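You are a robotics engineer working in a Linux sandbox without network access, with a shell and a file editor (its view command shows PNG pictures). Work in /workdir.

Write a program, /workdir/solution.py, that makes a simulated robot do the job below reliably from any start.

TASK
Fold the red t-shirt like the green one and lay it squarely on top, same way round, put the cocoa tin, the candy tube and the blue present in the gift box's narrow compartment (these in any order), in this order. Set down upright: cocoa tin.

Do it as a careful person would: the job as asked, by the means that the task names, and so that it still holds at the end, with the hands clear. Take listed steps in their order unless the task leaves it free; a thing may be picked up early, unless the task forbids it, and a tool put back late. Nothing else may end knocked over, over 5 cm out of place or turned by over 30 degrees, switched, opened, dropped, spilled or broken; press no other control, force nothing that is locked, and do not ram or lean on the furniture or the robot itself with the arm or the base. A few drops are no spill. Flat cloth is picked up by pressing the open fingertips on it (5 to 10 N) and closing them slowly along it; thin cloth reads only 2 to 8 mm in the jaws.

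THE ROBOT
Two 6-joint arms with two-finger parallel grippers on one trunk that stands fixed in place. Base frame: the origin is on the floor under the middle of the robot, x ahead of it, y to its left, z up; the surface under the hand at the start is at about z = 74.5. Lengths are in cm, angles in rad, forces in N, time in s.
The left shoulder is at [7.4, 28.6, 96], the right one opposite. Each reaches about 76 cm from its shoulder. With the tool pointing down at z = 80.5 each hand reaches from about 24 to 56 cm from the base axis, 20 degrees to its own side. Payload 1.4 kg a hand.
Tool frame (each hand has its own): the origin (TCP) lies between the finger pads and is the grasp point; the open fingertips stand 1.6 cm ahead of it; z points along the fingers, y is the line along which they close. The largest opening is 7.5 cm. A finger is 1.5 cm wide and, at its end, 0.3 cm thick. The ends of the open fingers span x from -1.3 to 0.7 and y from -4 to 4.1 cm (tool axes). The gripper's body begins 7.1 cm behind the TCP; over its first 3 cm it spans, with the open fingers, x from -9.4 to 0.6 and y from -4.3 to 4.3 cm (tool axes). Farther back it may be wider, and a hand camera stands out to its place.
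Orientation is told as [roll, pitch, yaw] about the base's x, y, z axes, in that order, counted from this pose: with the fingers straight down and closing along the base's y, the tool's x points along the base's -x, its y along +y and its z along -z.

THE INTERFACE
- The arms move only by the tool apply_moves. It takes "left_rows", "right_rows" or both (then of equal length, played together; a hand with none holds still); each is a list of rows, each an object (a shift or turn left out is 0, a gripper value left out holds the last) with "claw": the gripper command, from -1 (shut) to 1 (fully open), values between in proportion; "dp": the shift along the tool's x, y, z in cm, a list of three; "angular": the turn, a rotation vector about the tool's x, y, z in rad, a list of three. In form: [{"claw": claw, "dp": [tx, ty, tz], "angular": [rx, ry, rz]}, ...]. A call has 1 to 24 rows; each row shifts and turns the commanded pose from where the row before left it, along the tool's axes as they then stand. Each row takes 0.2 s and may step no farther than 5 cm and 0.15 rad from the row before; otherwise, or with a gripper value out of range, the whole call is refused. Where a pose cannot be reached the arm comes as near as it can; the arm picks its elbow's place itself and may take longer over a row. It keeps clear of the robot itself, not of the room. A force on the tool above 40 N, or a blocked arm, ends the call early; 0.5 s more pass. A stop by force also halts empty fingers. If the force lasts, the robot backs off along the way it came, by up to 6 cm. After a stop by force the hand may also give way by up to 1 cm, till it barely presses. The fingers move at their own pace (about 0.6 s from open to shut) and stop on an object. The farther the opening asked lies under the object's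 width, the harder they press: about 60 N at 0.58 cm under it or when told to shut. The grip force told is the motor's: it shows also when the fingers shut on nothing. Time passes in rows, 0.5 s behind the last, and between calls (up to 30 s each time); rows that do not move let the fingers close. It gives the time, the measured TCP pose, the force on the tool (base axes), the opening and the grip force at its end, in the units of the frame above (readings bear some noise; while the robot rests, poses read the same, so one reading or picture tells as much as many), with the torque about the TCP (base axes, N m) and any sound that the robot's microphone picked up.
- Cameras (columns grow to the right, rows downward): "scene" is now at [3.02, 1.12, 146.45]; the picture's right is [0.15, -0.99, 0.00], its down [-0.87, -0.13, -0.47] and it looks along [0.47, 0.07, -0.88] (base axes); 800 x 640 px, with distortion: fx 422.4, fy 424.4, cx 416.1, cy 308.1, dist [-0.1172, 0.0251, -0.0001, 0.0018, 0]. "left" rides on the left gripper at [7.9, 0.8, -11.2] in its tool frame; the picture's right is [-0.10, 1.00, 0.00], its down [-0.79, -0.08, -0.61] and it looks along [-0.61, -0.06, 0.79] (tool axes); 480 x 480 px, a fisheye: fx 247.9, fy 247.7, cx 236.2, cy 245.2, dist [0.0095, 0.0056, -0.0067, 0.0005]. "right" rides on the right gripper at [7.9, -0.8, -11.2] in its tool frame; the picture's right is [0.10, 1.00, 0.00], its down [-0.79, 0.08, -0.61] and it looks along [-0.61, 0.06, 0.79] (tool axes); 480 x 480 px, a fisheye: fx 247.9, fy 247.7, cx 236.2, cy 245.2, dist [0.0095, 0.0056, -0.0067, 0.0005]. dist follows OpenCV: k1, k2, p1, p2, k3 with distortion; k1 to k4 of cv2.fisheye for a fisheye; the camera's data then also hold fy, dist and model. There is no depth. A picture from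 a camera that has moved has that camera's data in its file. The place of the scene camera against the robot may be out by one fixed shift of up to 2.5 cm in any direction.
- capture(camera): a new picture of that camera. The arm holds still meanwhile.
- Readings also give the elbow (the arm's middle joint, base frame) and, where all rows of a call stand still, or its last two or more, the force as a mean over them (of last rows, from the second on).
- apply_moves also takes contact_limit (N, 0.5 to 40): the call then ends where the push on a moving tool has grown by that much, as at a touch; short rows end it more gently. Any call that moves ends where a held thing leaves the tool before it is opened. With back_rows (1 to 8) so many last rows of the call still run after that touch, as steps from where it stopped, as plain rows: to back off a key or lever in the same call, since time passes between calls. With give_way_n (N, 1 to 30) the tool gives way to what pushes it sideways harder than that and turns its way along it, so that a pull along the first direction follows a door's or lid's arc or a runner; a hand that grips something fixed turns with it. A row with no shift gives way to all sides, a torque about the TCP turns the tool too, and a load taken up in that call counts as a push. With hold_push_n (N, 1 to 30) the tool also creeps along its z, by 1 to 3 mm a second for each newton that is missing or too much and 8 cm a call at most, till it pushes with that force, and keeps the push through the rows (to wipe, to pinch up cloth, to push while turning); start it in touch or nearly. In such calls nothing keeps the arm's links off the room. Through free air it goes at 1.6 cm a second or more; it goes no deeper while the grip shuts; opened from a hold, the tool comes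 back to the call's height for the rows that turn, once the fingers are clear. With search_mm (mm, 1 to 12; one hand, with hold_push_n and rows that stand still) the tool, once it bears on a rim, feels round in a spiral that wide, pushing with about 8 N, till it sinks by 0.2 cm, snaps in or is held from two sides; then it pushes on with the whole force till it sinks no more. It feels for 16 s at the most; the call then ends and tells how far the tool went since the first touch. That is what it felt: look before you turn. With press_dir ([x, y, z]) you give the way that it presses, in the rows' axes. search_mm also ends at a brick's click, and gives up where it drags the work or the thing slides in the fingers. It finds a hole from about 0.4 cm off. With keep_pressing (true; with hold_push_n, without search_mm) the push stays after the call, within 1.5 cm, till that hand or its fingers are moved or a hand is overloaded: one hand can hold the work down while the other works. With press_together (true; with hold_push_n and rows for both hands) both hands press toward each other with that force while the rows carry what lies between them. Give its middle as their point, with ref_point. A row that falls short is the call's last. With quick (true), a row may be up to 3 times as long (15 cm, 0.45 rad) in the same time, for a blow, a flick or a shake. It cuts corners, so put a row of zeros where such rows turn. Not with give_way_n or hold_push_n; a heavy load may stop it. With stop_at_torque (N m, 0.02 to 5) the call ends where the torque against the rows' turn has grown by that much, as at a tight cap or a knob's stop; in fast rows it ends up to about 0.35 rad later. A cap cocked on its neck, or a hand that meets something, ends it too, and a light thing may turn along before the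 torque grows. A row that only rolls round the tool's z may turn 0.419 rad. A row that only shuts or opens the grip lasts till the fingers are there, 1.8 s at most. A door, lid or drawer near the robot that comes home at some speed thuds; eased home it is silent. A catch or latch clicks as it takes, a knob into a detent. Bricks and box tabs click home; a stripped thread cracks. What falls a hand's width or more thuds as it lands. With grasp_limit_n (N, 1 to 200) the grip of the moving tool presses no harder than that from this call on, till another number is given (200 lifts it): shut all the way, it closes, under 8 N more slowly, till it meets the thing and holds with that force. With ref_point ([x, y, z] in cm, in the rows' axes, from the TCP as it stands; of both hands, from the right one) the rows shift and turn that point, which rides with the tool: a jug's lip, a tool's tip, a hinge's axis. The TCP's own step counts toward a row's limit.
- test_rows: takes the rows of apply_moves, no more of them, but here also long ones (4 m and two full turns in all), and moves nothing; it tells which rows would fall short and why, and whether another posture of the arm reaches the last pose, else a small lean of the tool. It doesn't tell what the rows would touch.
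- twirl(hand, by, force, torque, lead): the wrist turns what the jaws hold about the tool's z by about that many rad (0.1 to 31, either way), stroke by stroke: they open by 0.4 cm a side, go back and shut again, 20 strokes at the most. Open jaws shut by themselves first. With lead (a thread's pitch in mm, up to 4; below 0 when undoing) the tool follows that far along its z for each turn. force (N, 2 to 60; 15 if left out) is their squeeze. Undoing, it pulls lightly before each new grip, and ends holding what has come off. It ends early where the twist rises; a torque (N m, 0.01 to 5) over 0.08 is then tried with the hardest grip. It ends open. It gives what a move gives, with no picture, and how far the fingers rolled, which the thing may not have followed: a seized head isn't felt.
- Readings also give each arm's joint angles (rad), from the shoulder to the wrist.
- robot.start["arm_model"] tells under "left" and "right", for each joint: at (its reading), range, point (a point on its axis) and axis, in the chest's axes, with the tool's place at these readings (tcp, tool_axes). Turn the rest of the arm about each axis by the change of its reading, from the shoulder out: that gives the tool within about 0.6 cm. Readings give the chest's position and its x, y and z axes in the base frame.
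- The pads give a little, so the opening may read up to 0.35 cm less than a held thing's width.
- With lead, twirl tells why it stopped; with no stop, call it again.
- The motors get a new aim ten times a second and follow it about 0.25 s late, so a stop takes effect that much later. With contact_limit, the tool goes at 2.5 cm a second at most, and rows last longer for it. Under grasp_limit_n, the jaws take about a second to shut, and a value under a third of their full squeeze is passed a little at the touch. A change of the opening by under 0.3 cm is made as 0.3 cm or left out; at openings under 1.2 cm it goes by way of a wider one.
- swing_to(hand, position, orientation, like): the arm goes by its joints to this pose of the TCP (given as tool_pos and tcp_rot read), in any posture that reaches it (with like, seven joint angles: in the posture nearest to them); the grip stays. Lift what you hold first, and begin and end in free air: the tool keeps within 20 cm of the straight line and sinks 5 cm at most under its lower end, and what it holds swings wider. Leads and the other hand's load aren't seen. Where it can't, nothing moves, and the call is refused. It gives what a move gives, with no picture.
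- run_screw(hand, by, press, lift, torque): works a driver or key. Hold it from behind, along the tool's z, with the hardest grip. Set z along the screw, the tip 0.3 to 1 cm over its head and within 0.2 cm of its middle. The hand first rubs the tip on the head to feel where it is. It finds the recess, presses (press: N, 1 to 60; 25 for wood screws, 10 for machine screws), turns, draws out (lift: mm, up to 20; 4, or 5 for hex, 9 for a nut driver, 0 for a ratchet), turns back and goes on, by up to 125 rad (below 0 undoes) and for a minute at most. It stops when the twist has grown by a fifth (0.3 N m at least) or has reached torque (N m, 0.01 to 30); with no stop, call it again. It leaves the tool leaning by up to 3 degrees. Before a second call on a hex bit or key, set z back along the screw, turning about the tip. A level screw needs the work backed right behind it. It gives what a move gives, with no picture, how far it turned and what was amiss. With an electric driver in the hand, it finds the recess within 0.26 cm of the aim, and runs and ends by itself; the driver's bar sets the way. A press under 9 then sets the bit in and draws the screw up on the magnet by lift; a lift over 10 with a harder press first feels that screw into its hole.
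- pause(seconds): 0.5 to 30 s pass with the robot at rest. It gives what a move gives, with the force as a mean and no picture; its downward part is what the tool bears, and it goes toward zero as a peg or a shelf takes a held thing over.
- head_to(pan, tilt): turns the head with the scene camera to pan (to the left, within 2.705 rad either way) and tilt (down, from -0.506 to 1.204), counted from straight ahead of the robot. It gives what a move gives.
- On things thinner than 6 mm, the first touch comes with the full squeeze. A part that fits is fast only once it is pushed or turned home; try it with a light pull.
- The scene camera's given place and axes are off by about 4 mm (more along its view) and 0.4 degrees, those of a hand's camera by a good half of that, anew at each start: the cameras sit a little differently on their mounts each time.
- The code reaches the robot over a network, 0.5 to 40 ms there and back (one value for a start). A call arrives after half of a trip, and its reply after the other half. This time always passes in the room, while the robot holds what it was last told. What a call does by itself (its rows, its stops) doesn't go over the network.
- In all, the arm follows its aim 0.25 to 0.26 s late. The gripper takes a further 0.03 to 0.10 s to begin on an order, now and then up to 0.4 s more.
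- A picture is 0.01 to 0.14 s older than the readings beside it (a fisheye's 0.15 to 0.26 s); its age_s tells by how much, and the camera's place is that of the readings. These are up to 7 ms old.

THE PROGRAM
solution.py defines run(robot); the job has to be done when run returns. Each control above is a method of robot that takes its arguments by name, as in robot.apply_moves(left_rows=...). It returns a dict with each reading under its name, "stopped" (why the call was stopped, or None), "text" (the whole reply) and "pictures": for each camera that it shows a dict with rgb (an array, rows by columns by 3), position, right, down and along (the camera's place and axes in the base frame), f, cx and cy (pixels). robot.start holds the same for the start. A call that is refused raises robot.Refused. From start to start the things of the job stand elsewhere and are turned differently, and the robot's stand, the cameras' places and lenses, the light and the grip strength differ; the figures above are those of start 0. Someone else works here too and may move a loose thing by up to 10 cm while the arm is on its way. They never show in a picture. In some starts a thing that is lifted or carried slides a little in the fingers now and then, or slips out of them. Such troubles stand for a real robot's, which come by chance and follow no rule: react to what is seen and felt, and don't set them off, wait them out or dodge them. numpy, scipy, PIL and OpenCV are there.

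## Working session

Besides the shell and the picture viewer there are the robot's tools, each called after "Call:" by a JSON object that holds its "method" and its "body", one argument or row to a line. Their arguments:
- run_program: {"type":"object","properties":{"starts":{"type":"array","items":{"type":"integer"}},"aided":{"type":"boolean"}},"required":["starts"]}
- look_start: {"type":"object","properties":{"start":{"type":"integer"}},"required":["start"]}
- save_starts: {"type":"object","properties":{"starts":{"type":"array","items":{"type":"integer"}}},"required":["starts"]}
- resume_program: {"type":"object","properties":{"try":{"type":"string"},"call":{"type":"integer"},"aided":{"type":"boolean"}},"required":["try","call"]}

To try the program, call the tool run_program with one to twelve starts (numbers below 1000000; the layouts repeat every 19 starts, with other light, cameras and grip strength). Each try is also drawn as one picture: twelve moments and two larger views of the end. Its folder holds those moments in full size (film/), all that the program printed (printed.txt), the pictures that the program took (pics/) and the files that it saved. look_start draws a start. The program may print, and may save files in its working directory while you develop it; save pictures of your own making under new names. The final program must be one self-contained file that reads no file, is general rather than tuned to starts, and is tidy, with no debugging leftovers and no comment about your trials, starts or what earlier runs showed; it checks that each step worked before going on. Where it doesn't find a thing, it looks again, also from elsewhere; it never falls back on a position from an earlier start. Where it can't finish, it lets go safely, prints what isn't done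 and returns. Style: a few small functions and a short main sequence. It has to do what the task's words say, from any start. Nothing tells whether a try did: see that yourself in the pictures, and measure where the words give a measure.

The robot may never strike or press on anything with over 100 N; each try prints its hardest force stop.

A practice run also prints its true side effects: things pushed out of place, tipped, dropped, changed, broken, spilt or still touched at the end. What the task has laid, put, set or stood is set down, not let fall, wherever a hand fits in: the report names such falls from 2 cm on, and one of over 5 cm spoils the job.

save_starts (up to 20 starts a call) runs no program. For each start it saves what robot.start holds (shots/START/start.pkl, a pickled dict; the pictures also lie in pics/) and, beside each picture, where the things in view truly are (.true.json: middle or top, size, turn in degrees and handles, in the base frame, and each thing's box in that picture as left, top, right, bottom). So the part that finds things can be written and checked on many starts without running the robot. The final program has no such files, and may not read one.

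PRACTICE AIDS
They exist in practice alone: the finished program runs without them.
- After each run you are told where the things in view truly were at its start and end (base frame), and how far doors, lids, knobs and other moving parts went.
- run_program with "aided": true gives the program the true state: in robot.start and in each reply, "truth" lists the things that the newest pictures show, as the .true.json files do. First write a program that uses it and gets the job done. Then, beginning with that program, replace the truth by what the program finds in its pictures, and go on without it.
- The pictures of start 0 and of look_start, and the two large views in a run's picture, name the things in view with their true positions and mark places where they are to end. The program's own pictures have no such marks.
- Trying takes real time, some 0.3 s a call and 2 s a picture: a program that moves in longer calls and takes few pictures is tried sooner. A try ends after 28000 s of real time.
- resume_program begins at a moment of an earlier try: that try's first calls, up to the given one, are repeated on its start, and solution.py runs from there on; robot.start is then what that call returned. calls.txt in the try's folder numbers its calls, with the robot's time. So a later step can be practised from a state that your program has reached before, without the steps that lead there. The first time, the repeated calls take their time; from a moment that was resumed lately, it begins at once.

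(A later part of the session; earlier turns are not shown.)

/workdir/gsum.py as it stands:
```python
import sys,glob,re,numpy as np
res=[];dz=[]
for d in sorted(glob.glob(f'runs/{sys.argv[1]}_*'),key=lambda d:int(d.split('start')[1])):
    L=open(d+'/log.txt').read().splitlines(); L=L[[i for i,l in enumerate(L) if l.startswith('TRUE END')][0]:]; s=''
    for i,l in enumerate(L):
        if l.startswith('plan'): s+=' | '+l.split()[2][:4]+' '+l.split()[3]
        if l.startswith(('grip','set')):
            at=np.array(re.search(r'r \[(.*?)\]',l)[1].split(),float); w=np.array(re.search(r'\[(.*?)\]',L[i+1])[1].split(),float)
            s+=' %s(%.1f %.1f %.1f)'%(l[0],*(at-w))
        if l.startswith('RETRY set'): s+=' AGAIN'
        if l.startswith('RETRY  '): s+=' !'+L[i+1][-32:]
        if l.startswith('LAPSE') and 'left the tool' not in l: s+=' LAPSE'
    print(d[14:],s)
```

```bash
cd /workdir; mkdir -p old/041 && cp p*.py main1.py dev.py old/041/; python sum.py 041; python gsum.py 041; python fin.py v/f.png 6 10 79.5 $(ls -d runs/041_* | sort -t t -k3 -n)
```

```text
 75 -10.7,  7.6 -11.1, -9.2   9.6,-10.5   8.9,  9.2 n 10.1, 0.2 80.8 | 21.4 -7.8..-7.2 | 0.25, 0.22 0.18 0.74 0.78
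 76 -10.1,  8.6 -10.2, -9.3   8.6,-10.6   8.5,  9.8 n  9.9, 0.0 80.6 | 20.6 -7.3..-8.1 | 0.22, 0.22 0.25 0.7 0.7 RETRY   t=298 r [ 51.1 -39.8  80.8] d[ 0.6 -0.4 -0.5] a[-17.  26.   0.
 77 -10.7,  7.6 -10.4, -8.3   8.9, -9.5   8.9,  8.5 n  9.2,-0.8 80.5 | 21.6 -6.2..-7.1 | 0.22, 0.29 0.18 0.5 0.68 RETRY   t=227 r [ 32.3 -36.   81.2] d[-0.4 -0.1 -0.7] a[-23.  30.  -0. RETRY   t=276 r [ 25.6 -31.2  85.9] d[-0.2 -0.2 -0.7] a[-61.  24.   0.
 85 -10.2,  8.7 -11.0, -8.7   8.5,-11.3   8.8,  9.3 n  9.4, 0.2 80.3 | 21.0 -6.0..-7.8 | 0.24, 0.2 0.16 0.64 0.6
 86  -9.6,  8.3 -10.1, -9.0   9.0,-10.2   9.2,  8.4 n  9.7,-0.5 81.4 | 21.5 -7.7..-7.3 | 0.24, 0.2 0.22 0.83 0.7
 87 -10.1,  8.4 -12.0, -9.0   7.4,-11.2   7.9, 10.4 n  9.4,-0.4 80.6 | 21.1 -8.4..-7.6 | 0.23, 0.23 0.23 0.72 0.7 LAPSE [('right', "row 1 (row 1: the arm can't take that pose from this
 88  -9.5,  8.7 -11.5, -9.4   9.2, -9.0   9.7,  8.8 n  9.6,-0.3 80.5 | 21.3 -8.0..-7.1 | 0.22, 0.21 0.22 0.83 0.69
 89  -9.9,  7.6 -11.3, -8.1   9.0,-10.4   8.3,  8.9 n  9.4,-1.6 80.5 | 21.6 -7.4..-7.7 | 0.22, 0.22 0.22 0.73 0.7 LAPSE stopped in row 7 (right hand): the held thing left the tool; the stopped in row 7 (right hand): the held thing left the tool; RETRY   t=296 r [ 51.4 -24.8  88.8] d[-0.1  0.2  1.7] a[-14.  21.   0.
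 90  -9.2,  8.1 -12.1, -9.0   7.6,-11.7   8.5,  7.8 n  9.2,-1.3 80.8 | 21.5 -8.1..-7.7 | 0.23, 0.23 0.23 0.78 0.66 LAPSE [('right', "row 1 (row 1: the arm can't take that pose from this
 91 -10.6,  7.5 -11.5, -9.1   8.5, -9.8   9.9,  7.4 n  9.4,-1.8 82.0 | 21.1 -7.8..-7.2 | 0.22, 0.22 0.22 0.92 0.72 LAPSE [('right', "row 1 (row 1: the arm can't take that pose from this
 92  -9.2,  9.5 -10.4, -8.7   6.4,-11.8   9.9,  8.2 n  9.8, 0.4 80.5 | 21.1 -6.8..-6.9 | 0.23, 0.21 0.22 0.85 0.77
 93 -10.4,  7.6  -9.5,-11.0   8.5,-10.7   8.9,  7.6 n  9.5,-2.0 80.4 | 22.0 -7.7..-7.9 | 0.23, 0.18 0.23 0.78 0.65
    -10.1   8.2 -11.1  -9.0   8.6 -10.6   8.9   8.7   9.4  -0.5  80.5
      0.5   0.6   0.8   0.7   0.9   0.8   0.6   0.9   0.3   0.8   0.5
75  | tube 1.3 g(0.6 -0.3 0.4) s(0.6 0.2 0.1) | pres 0.5 g(0.6 0.1 0.3) s(0.0 -0.1 0.6) | tin 0.4 g(0.2 -0.4 0.2) s(0.1 -0.1 -0.1)
76  | tin 1.8 g(0.6 -0.1 0.3) s(0.3 0.3 0.8) | tube 1.8 g(0.2 0.0 -0.2) s(0.2 0.1 -0.2) | pres 1.7 !resent is no longer where it was | pres 1.5 g(0.0 0.0 -0.1) s(0.2 0.1 0.2)
77  | tin 1.9 !oa tin is no longer where it was | pres 1.8 g(-0.1 -0.2 -0.2) s(0.6 0.1 0.9) | tin 1.7 !oa tin is no longer where it was | tube 1.5 g(0.2 0.0 -0.1) s(0.3 0.1 -0.2) | tin 1.7 g(0.8 -0.5 0.0) s(0.2 0.1 0.0)
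85  | pres 1.5 g(0.5 0.0 0.2) s(0.8 0.3 0.4) | tube 1.2 g(0.3 -0.2 0.3) s(0.3 0.1 0.1) | tin 1.3 g(0.0 -0.1 -0.1) s(0.2 0.1 0.5)
86  | tube 2.1 g(-0.3 0.0 -0.3) s(0.1 0.0 0.3) | pres 1.8 g(-0.1 -0.1 -0.3) s(0.2 0.1 -0.3) | tin 1.5 g(0.1 -0.1 -0.1) s(0.0 0.0 -0.3)
87  | tube 1.8 g(0.4 -0.1 0.1) s(-0.2 -0.2 0.2) | pres 1.8 g(0.0 0.0 -0.5) s(0.5 0.1 0.0) | tin 1.3 g(-0.1 -0.2 -0.2) s(-0.3 -0.2 -0.6)
88  | tube 1.5 g(0.2 -0.1 0.3) s(0.3 0.0 0.5) | tin 1.5 g(-0.1 0.1 -0.2) s(0.4 0.2 1.1) | pres 0.3 g(0.4 -0.3 0.2) s(0.6 0.2 0.1)
89  | tube 1.8 g(0.4 0.2 0.3) s(0.3 0.2 -0.1) | pres 1.7 g(0.3 0.0 0.0) !ded pose is now the measured one | tin 1.8 g(0.1 -0.2 -0.1) s(0.2 0.1 -0.3) | pres 0.9 !resent is no longer where it was | pres 0.8 g(-0.1 0.0 -0.3) s(0.3 0.1 -0.2)
90  | pres 0.4 g(0.0 -0.1 0.0) s(0.2 0.1 0.7) | tube -0.1 g(0.0 -0.1 -0.2) s(0.2 0.0 0.2) | tin 0.2 g(0.2 -0.1 0.4) s(0.2 0.2 0.3)
91  | tube 1.9 g(0.1 -0.2 0.2) s(0.1 0.1 0.0) | tin 1.7 g(0.5 0.0 0.3) s(0.2 0.0 -0.2) | pres 1.4 g(0.1 -0.2 -0.1) s(0.3 0.0 0.0)
92  | pres 1.6 g(-0.1 -0.2 -0.1) s(0.5 0.0 0.9) | tube 1.5 g(0.3 -0.2 0.1) s(0.3 0.2 -0.1) | tin 1.5 g(0.3 -0.1 0.2) s(0.6 0.1 0.0)
93  | tube 1.9 g(0.3 0.0 0.2) s(0.1 0.0 -0.4) | tin 1.7 g(0.5 0.1 0.1) s(0.3 0.2 -0.1) | pres 1.5 g(0.3 0.0 -0.5) s(0.7 0.3 -0.2)
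```

View /workdir/v/f.png

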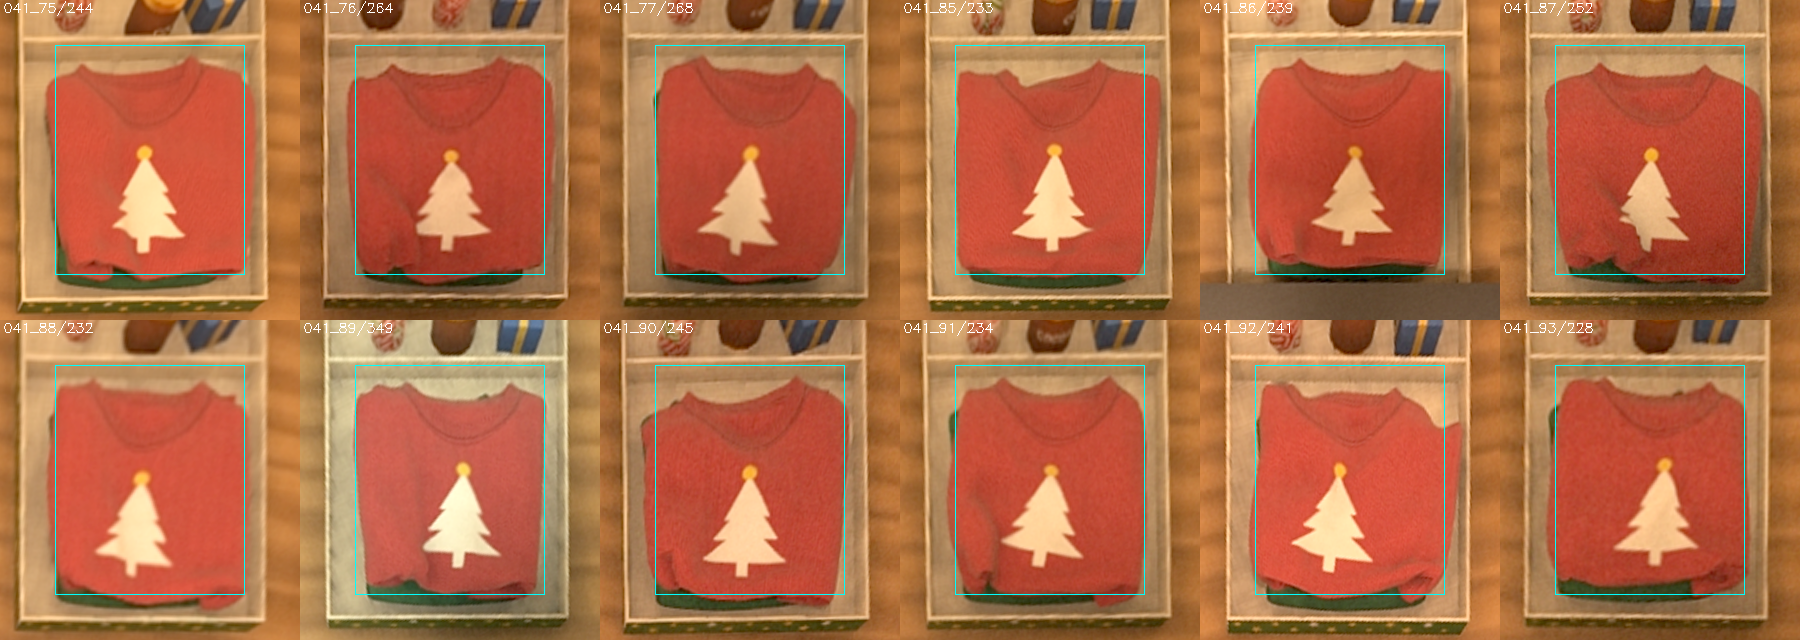

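```bash
cd /workdir; cat pats.py; python sum.py 041 LAID | cut -c1-100; python sum.py 041 MID | cut -c1-70;  python sum.py 039 LAID | cut -c1-100; python sum.py 039 | cut -c1-100; python pats.py 041
```

```text
import sys,glob,re,json,numpy as np
for d in sorted([d for a in sys.argv[1:] for d in glob.glob(f'runs/{a}_*')],key=lambda d:int(d.split('start')[1])):
    L=open(d+'/log.txt').read().splitlines(); s=''
    for l in L:
        if l.startswith(('TRUE LAID','TRUE PAT')):
            n=np.array(re.search(r'neck \[(.*?)\]',l)[1].split(),float); s+=' %4.1f/%s'%(n[1],l.split()[-1][1:])
        if l.startswith('TRUE END'):
            c=np.array(json.loads(re.search(r'corners (\[\[.*?\]\])',l)[1])); c=c[np.argsort((np.arctan2(c[:,1],c[:,0])-np.pi/2)%(2*np.pi))]
            s+=' | '+' '.join('%5.1f,%5.1f'%tuple(p) for p in c)
    print(d[5:8],d[14:],s)
 75 -11.2,  3.6 -11.1, -8.3   9.5,-10.3   8.2,  7.5 n  9.7, 0.3 83.3 | 21.4 -7.8..-7.2 | 0.25, 0.22 
 76 -11.6,  4.7 -10.2, -9.0   8.5,-10.5   8.1,  7.3 n  9.5, 0.1 84.9 | 20.6 -7.3..-8.1 | 0.22, 0.22 
 77 -10.1,  5.6 -10.3, -7.6   8.7, -9.6   8.9,  6.3 n  9.3,-1.5 82.3 | 21.6 -6.2..-7.1 | 0.22, 0.29 
 85  -9.8,  6.3 -10.5, -7.7   8.5,-11.2   8.9,  6.4 n  9.4, 0.2 82.3 | 21.0 -6.0..-7.8 | 0.24, 0.2 0
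 86  -9.6,  6.1 -10.0, -8.6   9.1,-10.3   8.8,  6.4 n  9.4,-0.9 82.2 | 21.5 -7.7..-7.3 | 0.24, 0.2 0
 87  -9.2,  6.5 -11.5, -8.6   8.1,-10.7   9.1,  7.2 n  9.3,-1.2 82.4 | 21.1 -8.4..-7.6 | 0.23, 0.23 
 88  -9.3,  6.7 -11.6, -9.0   9.2, -9.2   9.3,  7.6 n  9.5,-0.7 82.0 | 21.3 -8.0..-7.1 | 0.22, 0.21 
 89 -10.2,  5.0 -11.4, -7.7   8.7,-10.5   9.6,  6.4 n  9.5,-2.2 82.3 | 21.6 -7.4..-7.7 | 0.22, 0.22 
 90  -8.7,  6.8 -12.1, -8.9   7.7,-11.7   8.8,  7.1 n  9.1,-1.4 82.2 | 21.5 -8.1..-7.7 | 0.23, 0.23 
 91 -11.6,  4.6 -11.4, -8.7   8.5, -9.5   9.6,  5.9 n  9.1,-1.9 83.3 | 21.1 -7.8..-7.2 | 0.22, 0.22 
 92 -10.4,  3.9 -10.5, -8.1   6.9,-11.3  10.7,  5.3 n  9.8, 0.2 83.5 | 21.1 -6.8..-6.9 | 0.23, 0.21 
 93  -7.7,  7.1 -10.3, -8.8   8.6,-10.4   9.4,  6.5 n  9.5,-1.6 83.5 | 22.0 -7.7..-7.9 | 0.23, 0.18 
     -9.9   5.8 -10.8  -8.6   8.6 -10.4   9.0   6.5   9.4  -1.1  82.3
      1.1   1.1   0.7   0.5   0.7   0.7   0.7   0.7   0.2   0.9   0.8
 75  -9.3, -4.6 -10.7,-10.1  11.5, -7.7  10.7, -5.0 n  9.6,-6.8 99.1 |
 76  -7.3, -1.7 -11.8, -9.0  11.3,-10.3  11.0, -6.1 n  9.7,-8.0 99.8 |
 77  -8.6, -0.9 -11.1, -8.8  10.4, -8.6  10.6, -5.6 n  9.2,-7.1 97.4 |
 85 -10.5, -4.2  -9.9, -9.6  11.6, -7.5   2.5,  2.8 n  9.5,-6.9 97.8 |
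 86  -6.5, -0.1 -10.2, -9.6  11.9, -8.6   1.9,  3.8 n 10.1,-7.7 98.6 |
 87 -11.5, -5.3 -11.6, -9.6   8.5, -9.5   8.8, -4.9 n  9.0,-7.6 98.2 |
 88  -2.4,  2.9 -11.9, -7.9   7.2,-10.9  11.4, -5.9 n  9.4,-7.6 98.2 |
 89 -11.0, -2.0 -10.8, -8.8  11.4, -8.1   1.0,  5.0 n 10.1,-7.1 98.5 |
 90 -10.7, -3.9 -12.0, -8.6  11.2, -9.6  11.2, -7.4 n  9.7,-9.1 97.1 |
 91  -9.7, -1.4 -11.3, -8.8  10.8, -7.9  11.7, -6.2 n  9.8,-7.2 99.5 |
 92  -7.5, -3.0 -10.7, -9.7   6.8,-12.1  10.4, -4.2 n  9.2,-6.9 99.1 |
 93  -0.1,  3.4 -11.5, -5.3  -8.6,-10.2  11.0, -7.8 n  9.7,-7.2 100.0 
     -8.9  -1.9 -11.2  -8.9  11.0  -9.1  10.6  -5.3   9.6  -7.2  98.5
      3.4   2.7   0.6   1.2   5.5   1.4   3.9   4.4   0.3   0.6   0.9
 58  -8.8,  5.4 -10.6, -7.8  10.3, -8.8   9.3,  6.3 n 10.0,-0.3 82.1 | 21.3 -6.3..-7.4 | 0.23, 0.18 
 59  -9.4,  6.9 -10.9, -8.0   8.0,-10.5   8.4,  6.6 n  9.4,-1.1 83.6 | 21.5 -7.6..-7.1 | 0.22, 0.24 
 60  -7.5,  6.1 -11.4, -7.4   9.5, -8.0   9.1,  7.5 n  9.5,-0.8 82.2 | 22.1 -7.5..-8.1 | 0.24, 0.28 
 61 -10.1,  5.2 -11.2, -7.4   9.0, -9.7   8.8,  6.7 n  9.2,-0.2 82.3 | 20.4 -7.7..-7.2 | 0.24, 0.19 
 62 -11.1,  4.0 -10.9, -9.3  10.1, -9.5   8.2,  7.0 n  9.6, 0.0 83.4 | 21.1 -7.3..-7.2 | 0.23, 0.23 
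 64 -10.0,  5.8 -11.2, -9.1   9.4, -9.9  10.3,  5.4 n 10.5,-1.4 83.5 | 21.2 -7.8..-7.1 | 0.24, 0.21 
 65 -10.4,  4.4 -11.5, -9.1   9.7, -8.2   9.6,  5.9 n  9.3,-0.5 83.4 | 21.2 -7.9..-7.3 | 0.23, 0.23 
 69  -8.9,  5.6 -12.0, -7.8   8.1,-11.2  10.2,  6.0 n  9.7,-2.1 81.9 | 21.0 -7.7..-7.6 | 0.23, 0.2 0
 70  -8.2,  6.1 -10.2, -8.3   8.3,-10.1  10.0,  6.2 n  9.9,-1.7 81.5 | 21.3 -6.5..-8.0 | 0.23, 0.23 
 72 -11.5,  4.6 -12.1, -9.4   8.1,-11.5   9.2,  6.0 n  9.3,-1.7 83.0 | 21.0 -7.7..-8.3 | 0.23, 0.2 0
 73  -9.3,  6.2  -9.7, -8.6  10.0, -8.8  10.0,  5.7 n 10.3, 0.1 83.7 | 21.2 -7.6..-6.8 | 0.26, 0.23 
 74  -8.6,  7.3 -11.1, -8.2   8.3,-10.1  10.7,  7.3 n 10.0,-1.4 83.6 | 22.2 -7.0..-8.4 | 0.26, 0.22 
     -9.4   5.7 -11.1  -8.2   9.2  -9.8   9.4   6.2   9.6  -1.0  83.2
      1.1   0.9   0.7   0.7   0.8   1.1   0.8   0.6   0.4   0.7   0.8
 58 -10.3,  7.6  -9.5, -9.3  10.2, -8.7   9.5,  8.8 n 10.1, 0.3 80.3 | 21.3 -6.3..-7.4 | 0.23, 0.18 
 59 -10.0,  9.6 -11.0, -8.7   8.0,-10.3   8.3,  9.1 n  9.1,-0.5 80.4 | 21.5 -7.6..-7.1 | 0.22, 0.24 
 60 -10.5,  7.8 -11.4, -8.5   9.6, -7.6   8.4, 10.3 n  9.3,-0.2 80.5 | 22.1 -7.5..-8.1 | 0.24, 0.28 
 61 -12.5,  7.1  -9.6, -9.2   8.4, -9.7   7.8, 10.6 n  9.3, 1.0 80.4 | 20.4 -7.7..-7.2 | 0.24, 0.19 
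 62 -11.8,  7.2 -11.0,-10.0   9.7,-10.0   7.7,  9.2 n  9.5,-0.3 80.1 | 21.1 -7.3..-7.2 | 0.23, 0.23 
 64 -10.1, 10.0 -11.3, -9.6   9.3, -9.8   9.3,  8.7 n 10.5,-0.9 80.2 | 21.2 -7.8..-7.1 | 0.24, 0.21 
 65 -11.0,  8.7 -11.8, -9.8   9.6, -8.8   9.6,  7.7 n  9.4,-1.2 80.1 | 21.2 -7.9..-7.3 | 0.23, 0.23 
 69 -10.0,  8.3 -12.0, -8.5   8.3,-11.3   9.7,  7.3 n  9.6,-1.6 80.2 | 21.0 -7.7..-7.6 | 0.23, 0.2 0
 70  -8.9,  8.7 -10.1, -8.9  10.8, -7.5   9.9,  7.6 n  9.7,-1.3 80.8 | 21.3 -6.5..-8.0 | 0.23, 0.23 
 72 -11.6,  8.0 -12.1, -9.7   8.1,-11.5   8.0,  9.2 n  9.5,-1.7 80.5 | 21.0 -7.7..-8.3 | 0.23, 0.2 0
 73 -10.3, 10.5  -9.9, -8.7  10.2, -8.8   9.3,  9.0 n  9.9, 0.2 80.1 | 21.2 -7.6..-6.8 | 0.26, 0.23 
 74  -8.3,  9.7 -11.4, -9.1   8.3,-10.2   9.7,  7.7 n 10.1,-1.4 80.9 | 22.2 -7.0..-8.4 | 0.26, 0.22 
    -10.3   8.5 -11.2  -9.1   9.4  -9.8   9.3   8.9   9.6  -0.7  80.3
      1.1   1.1   0.9   0.5   0.9   1.2   0.8   1.0   0.4   0.8   0.3
041 75   0.3/3.3  0.2/2.5  0.2/2.4  0.2/2.4  0.2/2.4  0.2/2.4  0.2/2.3  0.2/2.3  0.2/0.8 | -10.7,  7.6 -11.1, -9.2   9.6,-10.5   8.9,  9.2
041 76   0.1/4.9  0.1/1.9  0.1/1.8  0.1/1.8  0.0/1.8  0.0/1.8  0.0/1.8  0.0/1.8  0.0/0.6 | -10.1,  8.6 -10.2, -9.3   8.6,-10.6   8.5,  9.8
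041 77  -1.5/2.3 -0.7/1.4 -0.7/1.4 -0.7/1.4 -0.8/1.4 -0.8/1.4 -0.8/0.6 -0.8/0.5 -0.8/0.5 | -10.7,  7.6 -10.4, -8.3   8.9, -9.5   8.9,  8.5
041 85   0.2/2.3  0.3/0.7  0.4/0.7  0.4/0.7  0.3/0.7  0.3/0.7  0.2/0.3  0.2/0.2  0.2/0.3 | -10.2,  8.7 -11.0, -8.7   8.5,-11.3   8.8,  9.3
041 86  -0.9/2.2 -0.5/2.3 -0.3/2.2 -0.3/2.2 -0.3/2.2 -0.5/2.2 -0.5/2.1 -0.5/2.0 -0.5/1.4 |  -9.6,  8.3 -10.1, -9.0   9.0,-10.2   9.2,  8.4
041 87  -1.2/2.4  0.1/1.6  0.1/1.6 -0.0/1.6 -0.1/1.6 -0.1/1.6 -0.3/1.6 -0.4/1.6 -0.4/0.6 | -10.1,  8.4 -12.0, -9.0   7.4,-11.2   7.9, 10.4
041 88  -0.7/2.0 -0.2/1.0 -0.1/1.1 -0.2/1.1 -0.4/1.1 -0.4/1.1 -0.3/1.0 -0.3/0.8 -0.3/0.5 |  -9.5,  8.7 -11.5, -9.4   9.2, -9.0   9.7,  8.8
041 89  -2.2/2.3 -1.4/1.7 -1.4/1.6 -1.4/1.6 -1.5/1.6 -1.5/1.6 -1.6/1.7 -1.6/1.6 -1.6/0.5 |  -9.9,  7.6 -11.3, -8.1   9.0,-10.4   8.3,  8.9
041 90  -1.4/2.2 -1.0/0.8 -0.9/0.8 -1.1/0.8 -1.1/0.8 -1.3/0.8 -1.3/0.9 -1.3/0.8 -1.3/0.7 |  -9.2,  8.1 -12.1, -9.0   7.6,-11.7   8.5,  7.8
041 91  -1.9/3.3 -1.7/4.0 -1.6/2.6 -1.6/2.6 -1.7/2.6 -1.7/2.6 -1.8/2.6 -1.8/2.6 -1.8/2.0 | -10.6,  7.5 -11.5, -9.1   8.5, -9.8   9.9,  7.4
041 92   0.2/3.5  0.4/1.8  0.6/1.8  0.4/1.8  0.4/1.8  0.4/1.8  0.4/0.6  0.4/0.6  0.4/0.5 |  -9.2,  9.5 -10.4, -8.7   6.4,-11.8   9.9,  8.2
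041 93  -1.6/3.5 -1.7/1.5 -1.7/1.4 -1.8/1.4 -2.0/1.3 -2.0/1.3 -2.0/0.5 -2.0/0.4 -2.0/0.4 | -10.4,  7.6  -9.5,-11.0   8.5,-10.7   8.9,  7.6
```

```bash
cd /workdir && ls runs/041_start91/film; grep -n "pat\|laid\|off\|widths\|corner \|LAPSE" runs/041_start91/log.txt | cut -c1-200 | head -50
```

```text
00_0s.png
01_17s.png
02_44s.png
03_63s.png
04_80s.png
05_102s.png
06_129s.png
07_161s.png
08_200s.png
09_226s.png
10_267s.png
11_306s.png
13:   off [array([0.1, 0.2]), array([0.2, 1. ])]
15:   off [array([-0.7,  0.3]), array([-0.4,  1.1])]
16:   widths [0.22, 0.22]
22:LAPSE [('right', "row 1 (row 1: the arm can't take that pose from this posture; short by 0.0 cm and 0.07 rad)")]
32:   off [array([-0.1,  0.1])]
34:   off [array([-0.5, -0.9])]
35:   widths [0.22]
52:   off [array([-0.1,  0.2])]
54:   off [array([ 0.1, -1.1])]
55:   widths [0.92]
57:corner 21.3 -6.3
59:   off [array([-0.1,  0.1])]
61:   off [array([-0. , -1.1])]
62:   widths [0.72]
64:off -0.9 tilt 0.0
66:laid    t=151 l [46.5 -8.7 80.8] d[ 0.4  0.5 -1.5] a[ -4.  -3. -44.] F[-1.  0.  2.] w 0.88 | r [33.5 -8.  80.4] d[-0.1 -0.7 -0.4] a[ 20.  28. -20.] F[-0. -0.  1.] w 0.70
68:pat     t=164 r [35.  -7.1 78.4] d[-0.6 -0.5 -1.6] a[ 2. 18. -0.] F[-0. -1.  6.] w 2.02
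70:pat     t=169 r [41.3 -7.  78.4] d[-0.7 -0.5 -1.9] a[ 2. 19. -0.] F[ 0. -0.  5.] w 2.02
72:pat     t=174 r [48.2 -6.7 78.6] d[-1.1 -0.6 -2.5] a[ 1. 19.  0.] F[-2. -0.  6.] w 2.00
74:pat     t=179 r [ 48.4 -19.2  78.1] d[-1.3 -0.2 -1.8] a[ 0. 19. -1.] F[-1. -0.  4.] w 2.00
76:pat     t=184 r [ 41.9 -19.5  78.3] d[-1.1 -0.1 -1.5] a[ 1. 19. -0.] F[ 0. -1.  4.] w 2.00
78:pat     t=188 r [ 34.9 -19.3  78.3] d[-1.1 -0.5 -1.2] a[ 1. 19.  0.] F[ 0. -0.  7.] w 2.00
80:pat     t=192 r [ 34.2 -13.3  78.1] d[-0.8 -0.4 -1.1] a[ 2. 18. -0.] F[ 0. -1.  4.] w 2.00
82:pat     t=197 r [34.1 -9.2 78.1] d[-0.7 -0.6 -1.2] a[ 2. 18. -0.] F[ 1. -0.  3.] w 2.00
```

View /workdir/runs/041_start91/film.png

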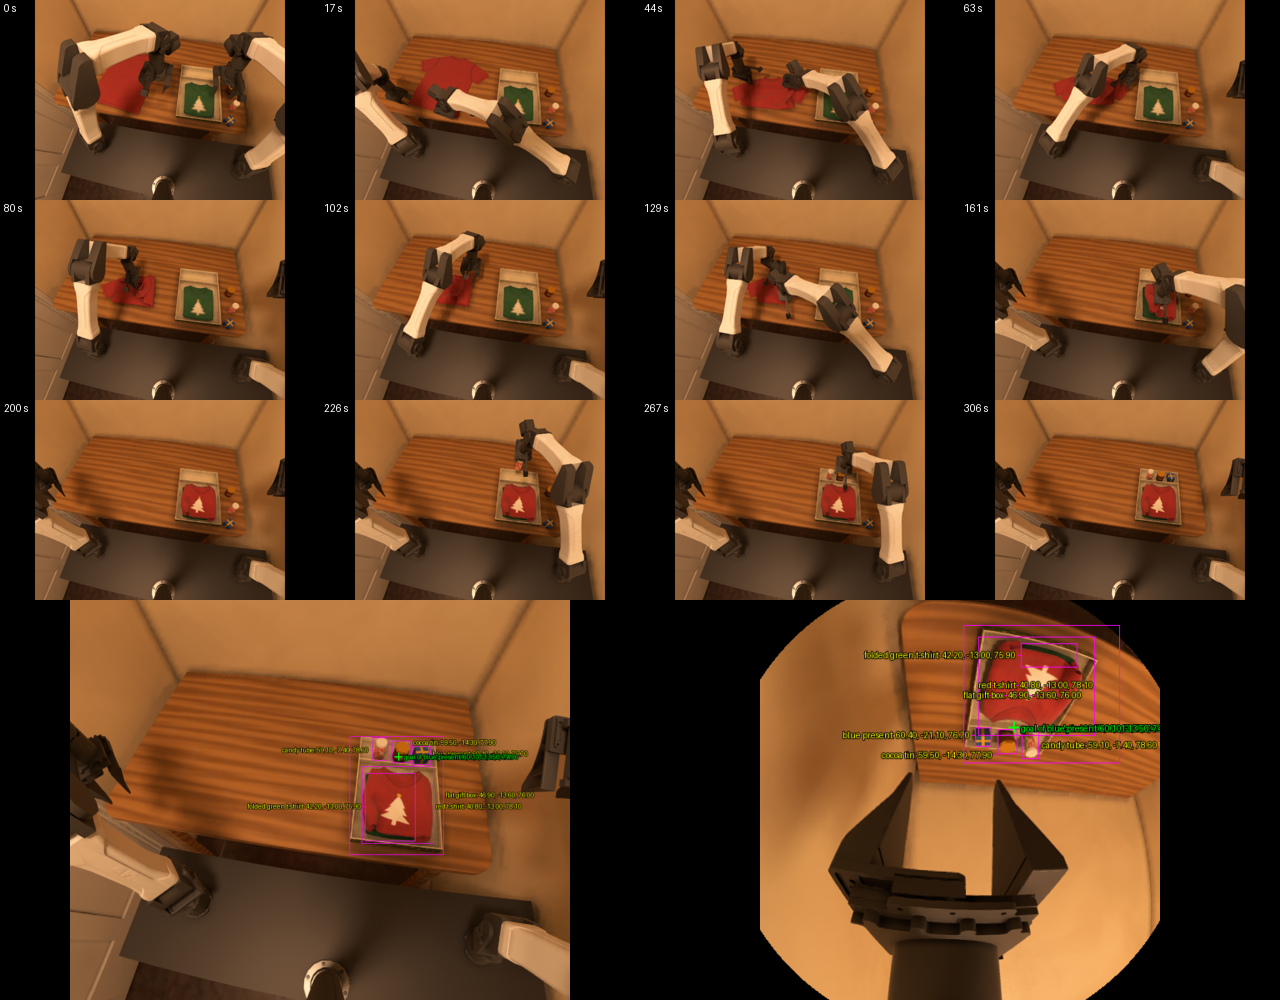

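```bash
cd /workdir && for n in 77 89; do echo == $n; sed -n '/TRUE END/,$p' runs/041_start$n/log.txt | grep -v "steer\|want" | cut -c1-170; done
```

```text
== 77
TRUE END g(41.3 -17.1 -2°) corners [[-10.7, 7.6], [-10.4, -8.3], [8.9, -9.5], [8.9, 8.5]] own [[8.7, 3.0], [8.7, -4.8], [0.5, 1.3], [1.8, -2.9]] neck [ 9.2 -0.8] top 80.5
find cocoa tin 2.99 0.76 [ 33.8 -35.6  77.4] 0 0; 1.70 0.13 [ 34.1 -36.1  76.8] -53 1;
find candy tube 4.14 0.88 [ 23.6 -30.9  78.3] 0 0; 2.24 0.15 [ 23.9 -31.3  76.3] 300 1;
find blue present 2.85 0.55 [ 43.3 -35.7  76.3] -9 0; 2.84 0.54 [ 43.3 -35.7  76.3] 80 0;
plan cocoa tin 1.9 [-21.  30.] [-2. 30.] [13.2  6.1]
refind cocoa tin 0.9 [ 0.2 -0.9 -0.1] 0.0
refind cocoa tin 0.72 [-4.3 -0.7 -2.9] 0.0
RETRY   t=227 r [ 32.3 -36.   81.2] d[-0.4 -0.1 -0.7] a[-23.  30.  -0.] F[-0.  1.  1.] w 7.16
the cocoa tin is no longer where it was
find cocoa tin 1.84 0.25 [ 26.9 -34.4  77.5] 0 0; 0.07 -0.25 [ 28.8 -34.8  76.8] 251 1;
find candy tube 4.08 0.86 [ 23.6 -30.9  78.2] 0 0; 2.18 0.15 [ 23.9 -31.4  76.3] 304 1;
find blue present 2.84 0.55 [ 43.2 -35.6  76.3] 80 0; 2.84 0.56 [ 43.2 -35.7  76.3] -11 0;
plan blue present 1.8 [-10.  15.] [-2. 15.] [13.2 -7.6]
refind blue present 0.69 [ 0.  -0.6 -0.2] 1.0
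refind blue present 0.72 [ 0.   0.1 -0.2] 0.0
grip    t=248 r [ 43.  -36.4  75.5] d[ 0.3 -0.2 -0.5] a[-9. 15. -0.] F[-3.  1.  0.] w 4.14
   rise 7
fix right [ 0.1 -0.3  0.1] [ 3.  1. -1.] 0.97 201
set     t=259 r [ 59.3 -25.3  77.3] d[-0.7  0.1 -3.2] a[-2. 16. -0.] F[2. 0. 8.] w 4.10
   lean 1.0 [0. 0. 0.]
find cocoa tin 1.81 0.25 [ 27.  -34.4  77.5] 0 0; 0.13 -0.28 [ 28.8 -34.7  76.8] 253 1;
find candy tube 4.07 0.85 [ 23.6 -30.9  78.2] 0 0; 2.21 0.13 [ 23.8 -31.3  76.3] 304 1;
find blue present 2.51 0.59 [ 59.8 -25.9  76.3] 0 0; 2.39 0.65 [ 59.7 -26.1  76.3] 80 0;
plan cocoa tin 1.7 [-62.  25.] [-2. 25.] [13.2  6.1]
refind cocoa tin 0.13 [ 0.1 -0.8 -0.1] 0.0
RETRY   t=276 r [ 25.6 -31.2  85.9] d[-0.2 -0.2 -0.7] a[-61.  24.   0.] F[ 0. -1.  2.] w 7.20
the cocoa tin is no longer where it was
find cocoa tin 1.80 0.23 [ 26.9 -34.4  77.5] 0 0; -1.31 -0.22 [ 28.1 -36.8  76.8] 61 1;
find candy tube 4.03 0.84 [ 23.6 -31.1  78.2] 0 0; 2.13 0.12 [ 24.  -31.6  76.3] 304 1;
find blue present 2.57 0.62 [ 59.9 -26.   76.2] -1 0; 2.44 0.68 [ 59.8 -26.2  76.3] 80 0;
plan candy tube 1.5 [-43.  20.] [-2. 25.] [13.2  6.1]
refind candy tube 0.86 [ 0.5 -0.9 -0.6] 0.0
refind candy tube 0.84 [-0.4  0.3  0.3] 0.0
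grip    t=297 r [ 23.9 -31.6  78.6] d[-0.3  0.  -0.4] a[-43.  17.   0.] F[1. 0. 2.] w 3.49
   rise 11
fix right [ 0.2 -0.3  0. ] [ 1.  2. -1.] 0.92 209
set     t=311 r [ 59.7 -11.2  79.3] d[-0.4  0.3 -2.4] a[-2. 26.  0.] F[0. 0. 3.] w 3.49
   lean -6.0 [0. 0. 0.]
find cocoa tin 3.05 0.76 [ 27.1 -34.5  77.5] 0 0; 1.47 0.13 [ 27.  -34.6  76.8] 305 1;
find candy tube 3.56 0.84 [ 60.3 -12.   78.2] 0 0; 2.55 0.70 [ 58.3 -10.9  76.3] 142 1;
find blue present 2.54 0.60 [ 59.8 -26.   76.3] 0 0; 2.36 0.62 [ 59.8 -26.1  76.3] 80 0;
plan cocoa tin 1.7 [-42.  15.] [-2. 20.] [13.2 -0.8]
refind cocoa tin 0.85 [-0.1 -1.  -0.2] 0.0
refind cocoa tin 0.88 [ 0.  -0.  -0.2] 0.0
grip    t=332 r [ 27.6 -35.8  77.5] d[ 0.1  0.1 -0.2] a[-43.  17.  -4.] F[ 3. -0.  1.] w 4.50
   rise 8
in hand 0.89 [ 0.45  0.06 -0.09  0.13]
fix right [ 0.2 -0.1  0.1] [ 1.  3. -1.] 0.87 201
set     t=345 r [ 60.3 -18.6  78.6] d[ 0.6 -0.1  1.1] a[-2. 21.  0.] F[6. 1. 1.] w 4.50
in hand 0.81 [-0.06  0.04 -0.03  0.06]
   lean -8.0 [0. 0. 0.]
find cocoa tin 2.27 0.48 [ 59.8 -18.7  77.4] 0 0; 1.49 0.07 [ 60.5 -19.1  76.8] 338 1;
find candy tube 3.55 0.85 [ 60.3 -12.   78.2] 0 0; 2.58 0.46 [ 62.1 -12.4  76.3] -11 1;
find blue present 2.63 0.66 [ 59.8 -26.   76.3] -1 0; 2.62 0.65 [ 59.8 -26.   76.3] 90 0;
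== 89
TRUE END g(39.6 -7.0 -1°) corners [[-9.9, 7.6], [-11.3, -8.1], [9.0, -10.4], [8.3, 8.9]] own [[9.1, 4.4], [5.2, -1.0], [1.2, 5.3], [1.1, -1.3]] neck [ 9.4 -1.6] top 80.5
find cocoa tin 1.08 0.08 [ 33.  -32.2  76.8] 127 1; 1.03 0.08 [ 33.3 -31.9  76.8] 145 1;
find candy tube 3.31 0.66 [ 41.9 -25.8  78.2] 0 0; 2.13 0.44 [ 41.5 -25.5  76.3] 146 1;
find blue present 1.75 0.84 [ 48.6 -25.4  76.3] -21 0; 1.74 0.85 [ 48.7 -25.5  76.3] 68 0;
find cocoa tin 0.94 0.11 [ 31.2 -12.1  76.8] 93 1; 0.93 0.11 [ 31.2 -11.8  76.8] 92 1;
find cocoa tin 1.25 0.07 [ 32.8 -32.3  76.8] 119 1; 1.24 0.08 [ 33.  -32.2  76.8] 134 1;
find cocoa tin 1.82 0.91 [ 30.2 -31.2  77.5] 0 0; 0.73 -0.01 [ 47.9 -25.4  76.8] 79 1;
plan candy tube 1.8 [ 7. 35.] [-2. 35.] [13.2  6.1]
refind candy tube 0.85 [ 0.3 -0.3 -0.3] 0.0
refind candy tube 0.85 [-0.2  0.3  0.1] 0.0
grip    t=245 r [ 42.6 -25.6  79.2] d[ 0.6  0.4 -0. ] a[ 7. 36.  0.] F[-3. -1. -0.] w 3.53
   rise 9
fix right [ 0.4 -0.1 -0.3] [ 2.  2. -1.] 0.99 201
set     t=256 r [58.3 -0.9 80. ] d[-0.5 -0.  -2.6] a[-2. 35.  0.] F[-1. -1.  4.] w 3.53
   lean 3.0 [0. 0. 0.]
find cocoa tin 1.03 0.15 [ 30.9 -12.   76.8] 274 1; 1.02 0.06 [ 32.8 -32.3  76.8] 113 1;
find candy tube 0.70 0.64 [58.  -2.4 78.2] 0 0; -5.31 0.25 [58.3 -1.6 76.3] -21 1;
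find blue present 2.83 0.87 [ 48.7 -25.4  76.3] 68 0; 2.82 0.88 [ 48.7 -25.4  76.3] -21 0;
find cocoa tin 0.88 0.07 [ 33.2 -32.2  76.8] 127 1; 0.87 0.07 [ 33.3 -32.2  76.8] 128 1;
find candy tube 2.50 0.66 [58.6 -1.7 78.2] 0 0; -4.53 0.51 [54.6 -1.7 76.3] 171 1;
find cocoa tin 1.21 0.06 [ 32.7 -32.4  76.8] 114 1; 1.19 0.08 [ 33.1 -32.   76.8] 140 1;
find cocoa tin 1.80 0.91 [ 30.1 -31.1  77.5] 0 0; 0.68 0.03 [58.4 -3.3 77.5] 0 0;
plan blue present 1.7 [-21.  20.] [-2. 20.] [13.2 -7.6]
refind blue present 0.69 [-0.2 -0.2  0. ] 4.0
refind blue present 0.73 [-0.   0.  -0.1] 0.0
grip    t=290 r [ 48.6 -25.6  76. ] d[ 0.1 -0.2 -0.5] a[-17.  20.   1.] F[-3.  1.  1.] w 4.20
   rise 7
LAPSE stopped in row 7 (right hand): the held thing left the tool; the commanded pose is now the measured one
TROUBLE t=293 r [ 53.1 -25.   83.9] d[0. 0. 0.] a[-14.  22.   1.] F[ 0. -0.  0.] w 2.10
stopped in row 7 (right hand): the held thing left the tool; the commanded pose is now the measured one
RETRY   t=296 r [ 51.4 -24.8  88.8] d[-0.1  0.2  1.7] a[-14.  21.   0.] F[ 0. -1. -1.] w 6.02
stopped in row 7 (right hand): the held thing left the tool; the commanded pose is now the measured one
reset   t=301 l [22.2 49.5 98. ] d[-0.2  0.5  0. ] a[51.  1. -1.] F[-0.  1.  0.] w 3.98 | r [ 29.1 -31.1 110.7] d[-0.1  0.1  0.3] a[-1. 32. -0.] F[-1.  1. -2.] w 6.80
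find cocoa tin 1.06 0.07 [ 33.  -32.3  76.8] 120 1; 1.00 0.08 [ 33.4 -31.8  76.8] 145 1;
find candy tube 2.38 0.62 [58.5 -1.6 78.2] 0 0; 0.59 1.06 [48.9 -1.8 76.4] 77 1;
find blue present 2.78 0.87 [ 49.  -25.4  76.3] 68 0; 2.77 0.88 [ 48.8 -25.3  76.3] -23 0;
find cocoa tin 0.90 0.08 [ 33.3 -32.1  76.8] 129 1; 0.90 0.08 [ 33.3 -32.1  76.8] 126 1;
find cocoa tin 1.26 0.09 [ 32.8 -32.2  76.8] 127 1; 1.26 0.09 [ 32.8 -32.2  76.8] 127 1;
find cocoa tin 1.77 0.89 [ 30.1 -31.1  77.5] 0 0; 0.52 0.00 [  9.6 -16.1  76.8] 91 1;
plan cocoa tin 1.8 [-43.  25.] [-2. 25.] [13.2 -0.8]
refind cocoa tin 0.88 [ 0.7  0.6 -0.1] 0.0
refind cocoa tin 0.87 [-0.2  0.1  0.1] 0.0
grip    t=327 r [ 30.8 -30.6  77.8] d[-0.3 -0.3 -0.4] a[-43.  26.  -0.] F[-0. -0.  2.] w 4.54
   rise 8
in hand 0.91 [ 0.36  0.   -0.05 -0.13]
fix right [ 0.3  0.1 -0.2] [ 2.  1. -2.] 0.96 206
set     t=338 r [57.9 -8.1 78.3] d[-0.1 -0.1 -2.3] a[-2. 25.  0.] F[-1. -1.  5.] w 4.54
in hand 0.86 [-0.18  0.04 -0.01  0.  ]
   lean -2.0 [0. 0. 0.]
find cocoa tin 1.03 0.13 [ 31.1 -12.2  76.8] 277 1; 1.02 0.13 [ 30.9 -11.6  76.8] 89 1;
find candy tube 2.45 0.63 [58.5 -1.5 78.2] 0 0; 1.68 0.34 [ 28.9 -12.9  76.3] 261 1;
find blue present 2.78 0.87 [ 48.9 -25.3  76.3] -22 0; 2.75 0.87 [ 49.  -25.3  76.3] 65 0;
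find cocoa tin 0.86 0.05 [ 31.2 -11.7  76.8] 91 1; 0.83 0.03 [ 31.2 -11.6  76.8] 271 1;
find cocoa tin 1.09 0.08 [ 30.8 -12.   76.8] 94 1; 1.07 0.07 [ 30.8 -12.1  76.8] 276 1;
find cocoa tin 0.75 -0.01 [57.7 -2.6 77.4] 0 0; 0.73 -0.02 [57.9 -2.3 76.8] 49 1;
find cocoa tin 0.87 0.29 [57.  -6.3 76.7] 268 1; 0.70 0.31 [55.6 -9.8 77.3] 0 0;
find cocoa tin 1.99 0.48 [57.5 -9.  77.4] 0 0; 1.11 0.02 [58.7 -8.6 76.7] 25 1;
plan blue present 0.9 [67. 20.] [-2. 20.] [13.2 -7.6]
refind blue present 0.39 [-0.2 -0.4 -0.2] 4.0
refind blue present -0.19 [-2.5  4.3  2.2] 11.0
RETRY   t=372 r [ 48.4 -27.1  79.6] d[-0.5  0.6 -1.2] a[72. 20. -0.] F[-1.  0.  2.] w 6.83
the blue present is no longer where it was
find cocoa tin 1.00 0.11 [ 30.9 -12.2  76.8] -82 1; 0.99 0.11 [ 31.1 -12.1  76.8] 94 1;
find candy tube 1.19 0.66 [58.1 -2.3 78.2] 0 0; 0.43 1.07 [48.8 -2.8 76.3] 72 1;
find blue present 2.85 0.81 [ 40.5 -26.   76.3] -16 0; 2.85 0.81 [ 40.5 -26.   76.3] 73 0;
find cocoa tin 0.88 0.09 [ 31.2 -11.9  76.8] 91 1; 0.84 0.07 [ 31.2 -12.3  76.8] 274 1;
find candy tube 1.52 0.28 [58.1 -2.4 76.3] -65 1; -0.23 0.67 [57.6 -1.6 78.2] 0 0;
find cocoa tin 1.07 0.06 [ 30.8 -12.3  76.8] 96 1; 1.06 0.06 [ 30.8 -12.2  76.8] 276 1;
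find cocoa tin 0.61 -0.01 [ 30.5 -15.1  76.8] 190 1; 0.58 -0.04 [ 29.2 -14.7  77.5] 0 0;
find cocoa tin 0.93 0.30 [55.6 -9.7 77.4] 0 0; 0.91 0.09 [55.7 -6.7 76.8] 101 1;
find cocoa tin 1.98 0.49 [57.4 -9.  77.5] 0 0; 1.07 0.01 [58.5 -8.6 76.7] 21 1;
plan blue present 0.8 [-17.  20.] [-2. 20.] [13.2 -7.6]
refind blue present 0.69 [-0.  -0.7 -0. ] 1.0
refind blue present 0.72 [-0.2  0.3 -0.1] 1.0
grip    t=409 r [ 40.1 -26.5  75.6] d[ 0.3 -0.2 -0.2] a[-14.  20.  -0.] F[-2.  1.  0.] w 4.17
   rise 7
fix right [0.2 0.1 0. ] [ 3.  1. -2.] 0.93 204
set     t=418 r [ 57.3 -14.9  76.1] d[-0.5 -0.2 -2.6] a[-2. 20.  0.] F[ 0. -1.  5.] w 4.17
   lean 1.0 [0. 0. 0.]
find cocoa tin 1.01 0.13 [ 31.  -12.2  76.8] -82 1; 0.99 0.12 [ 31.  -12.1  76.8] 274 1;
find candy tube 2.35 0.65 [58.4 -1.6 78.2] 0 0; 0.94 0.35 [ 29.9 -12.8  76.3] 241 1;
find blue present 2.05 0.93 [ 57.4 -16.2  76.4] 21 0; 2.05 0.93 [ 57.4 -16.2  76.4] 21 0;
find cocoa tin 0.78 0.08 [ 30.8 -11.4  76.8] 81 1; 0.74 0.07 [ 30.8 -12.3  76.8] 292 1;
find cocoa tin 1.05 0.05 [ 30.8 -12.3  76.8] 96 1; 1.05 0.06 [ 30.7 -12.2  76.8] 98 1;
find cocoa tin 0.77 0.00 [56.7 -5.6 76.8] 83 1; 0.72 -0.01 [57.1 -4.9 76.8] 121 1;
find cocoa tin 0.71 0.29 [57.  -6.2 76.8] 268 1; 0.67 0.08 [55.8 -6.7 76.9] 103 1;
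find cocoa tin 2.01 0.49 [57.4 -9.1 77.4] 0 0; 1.12 0.02 [58.6 -8.6 76.7] 22 1;
```

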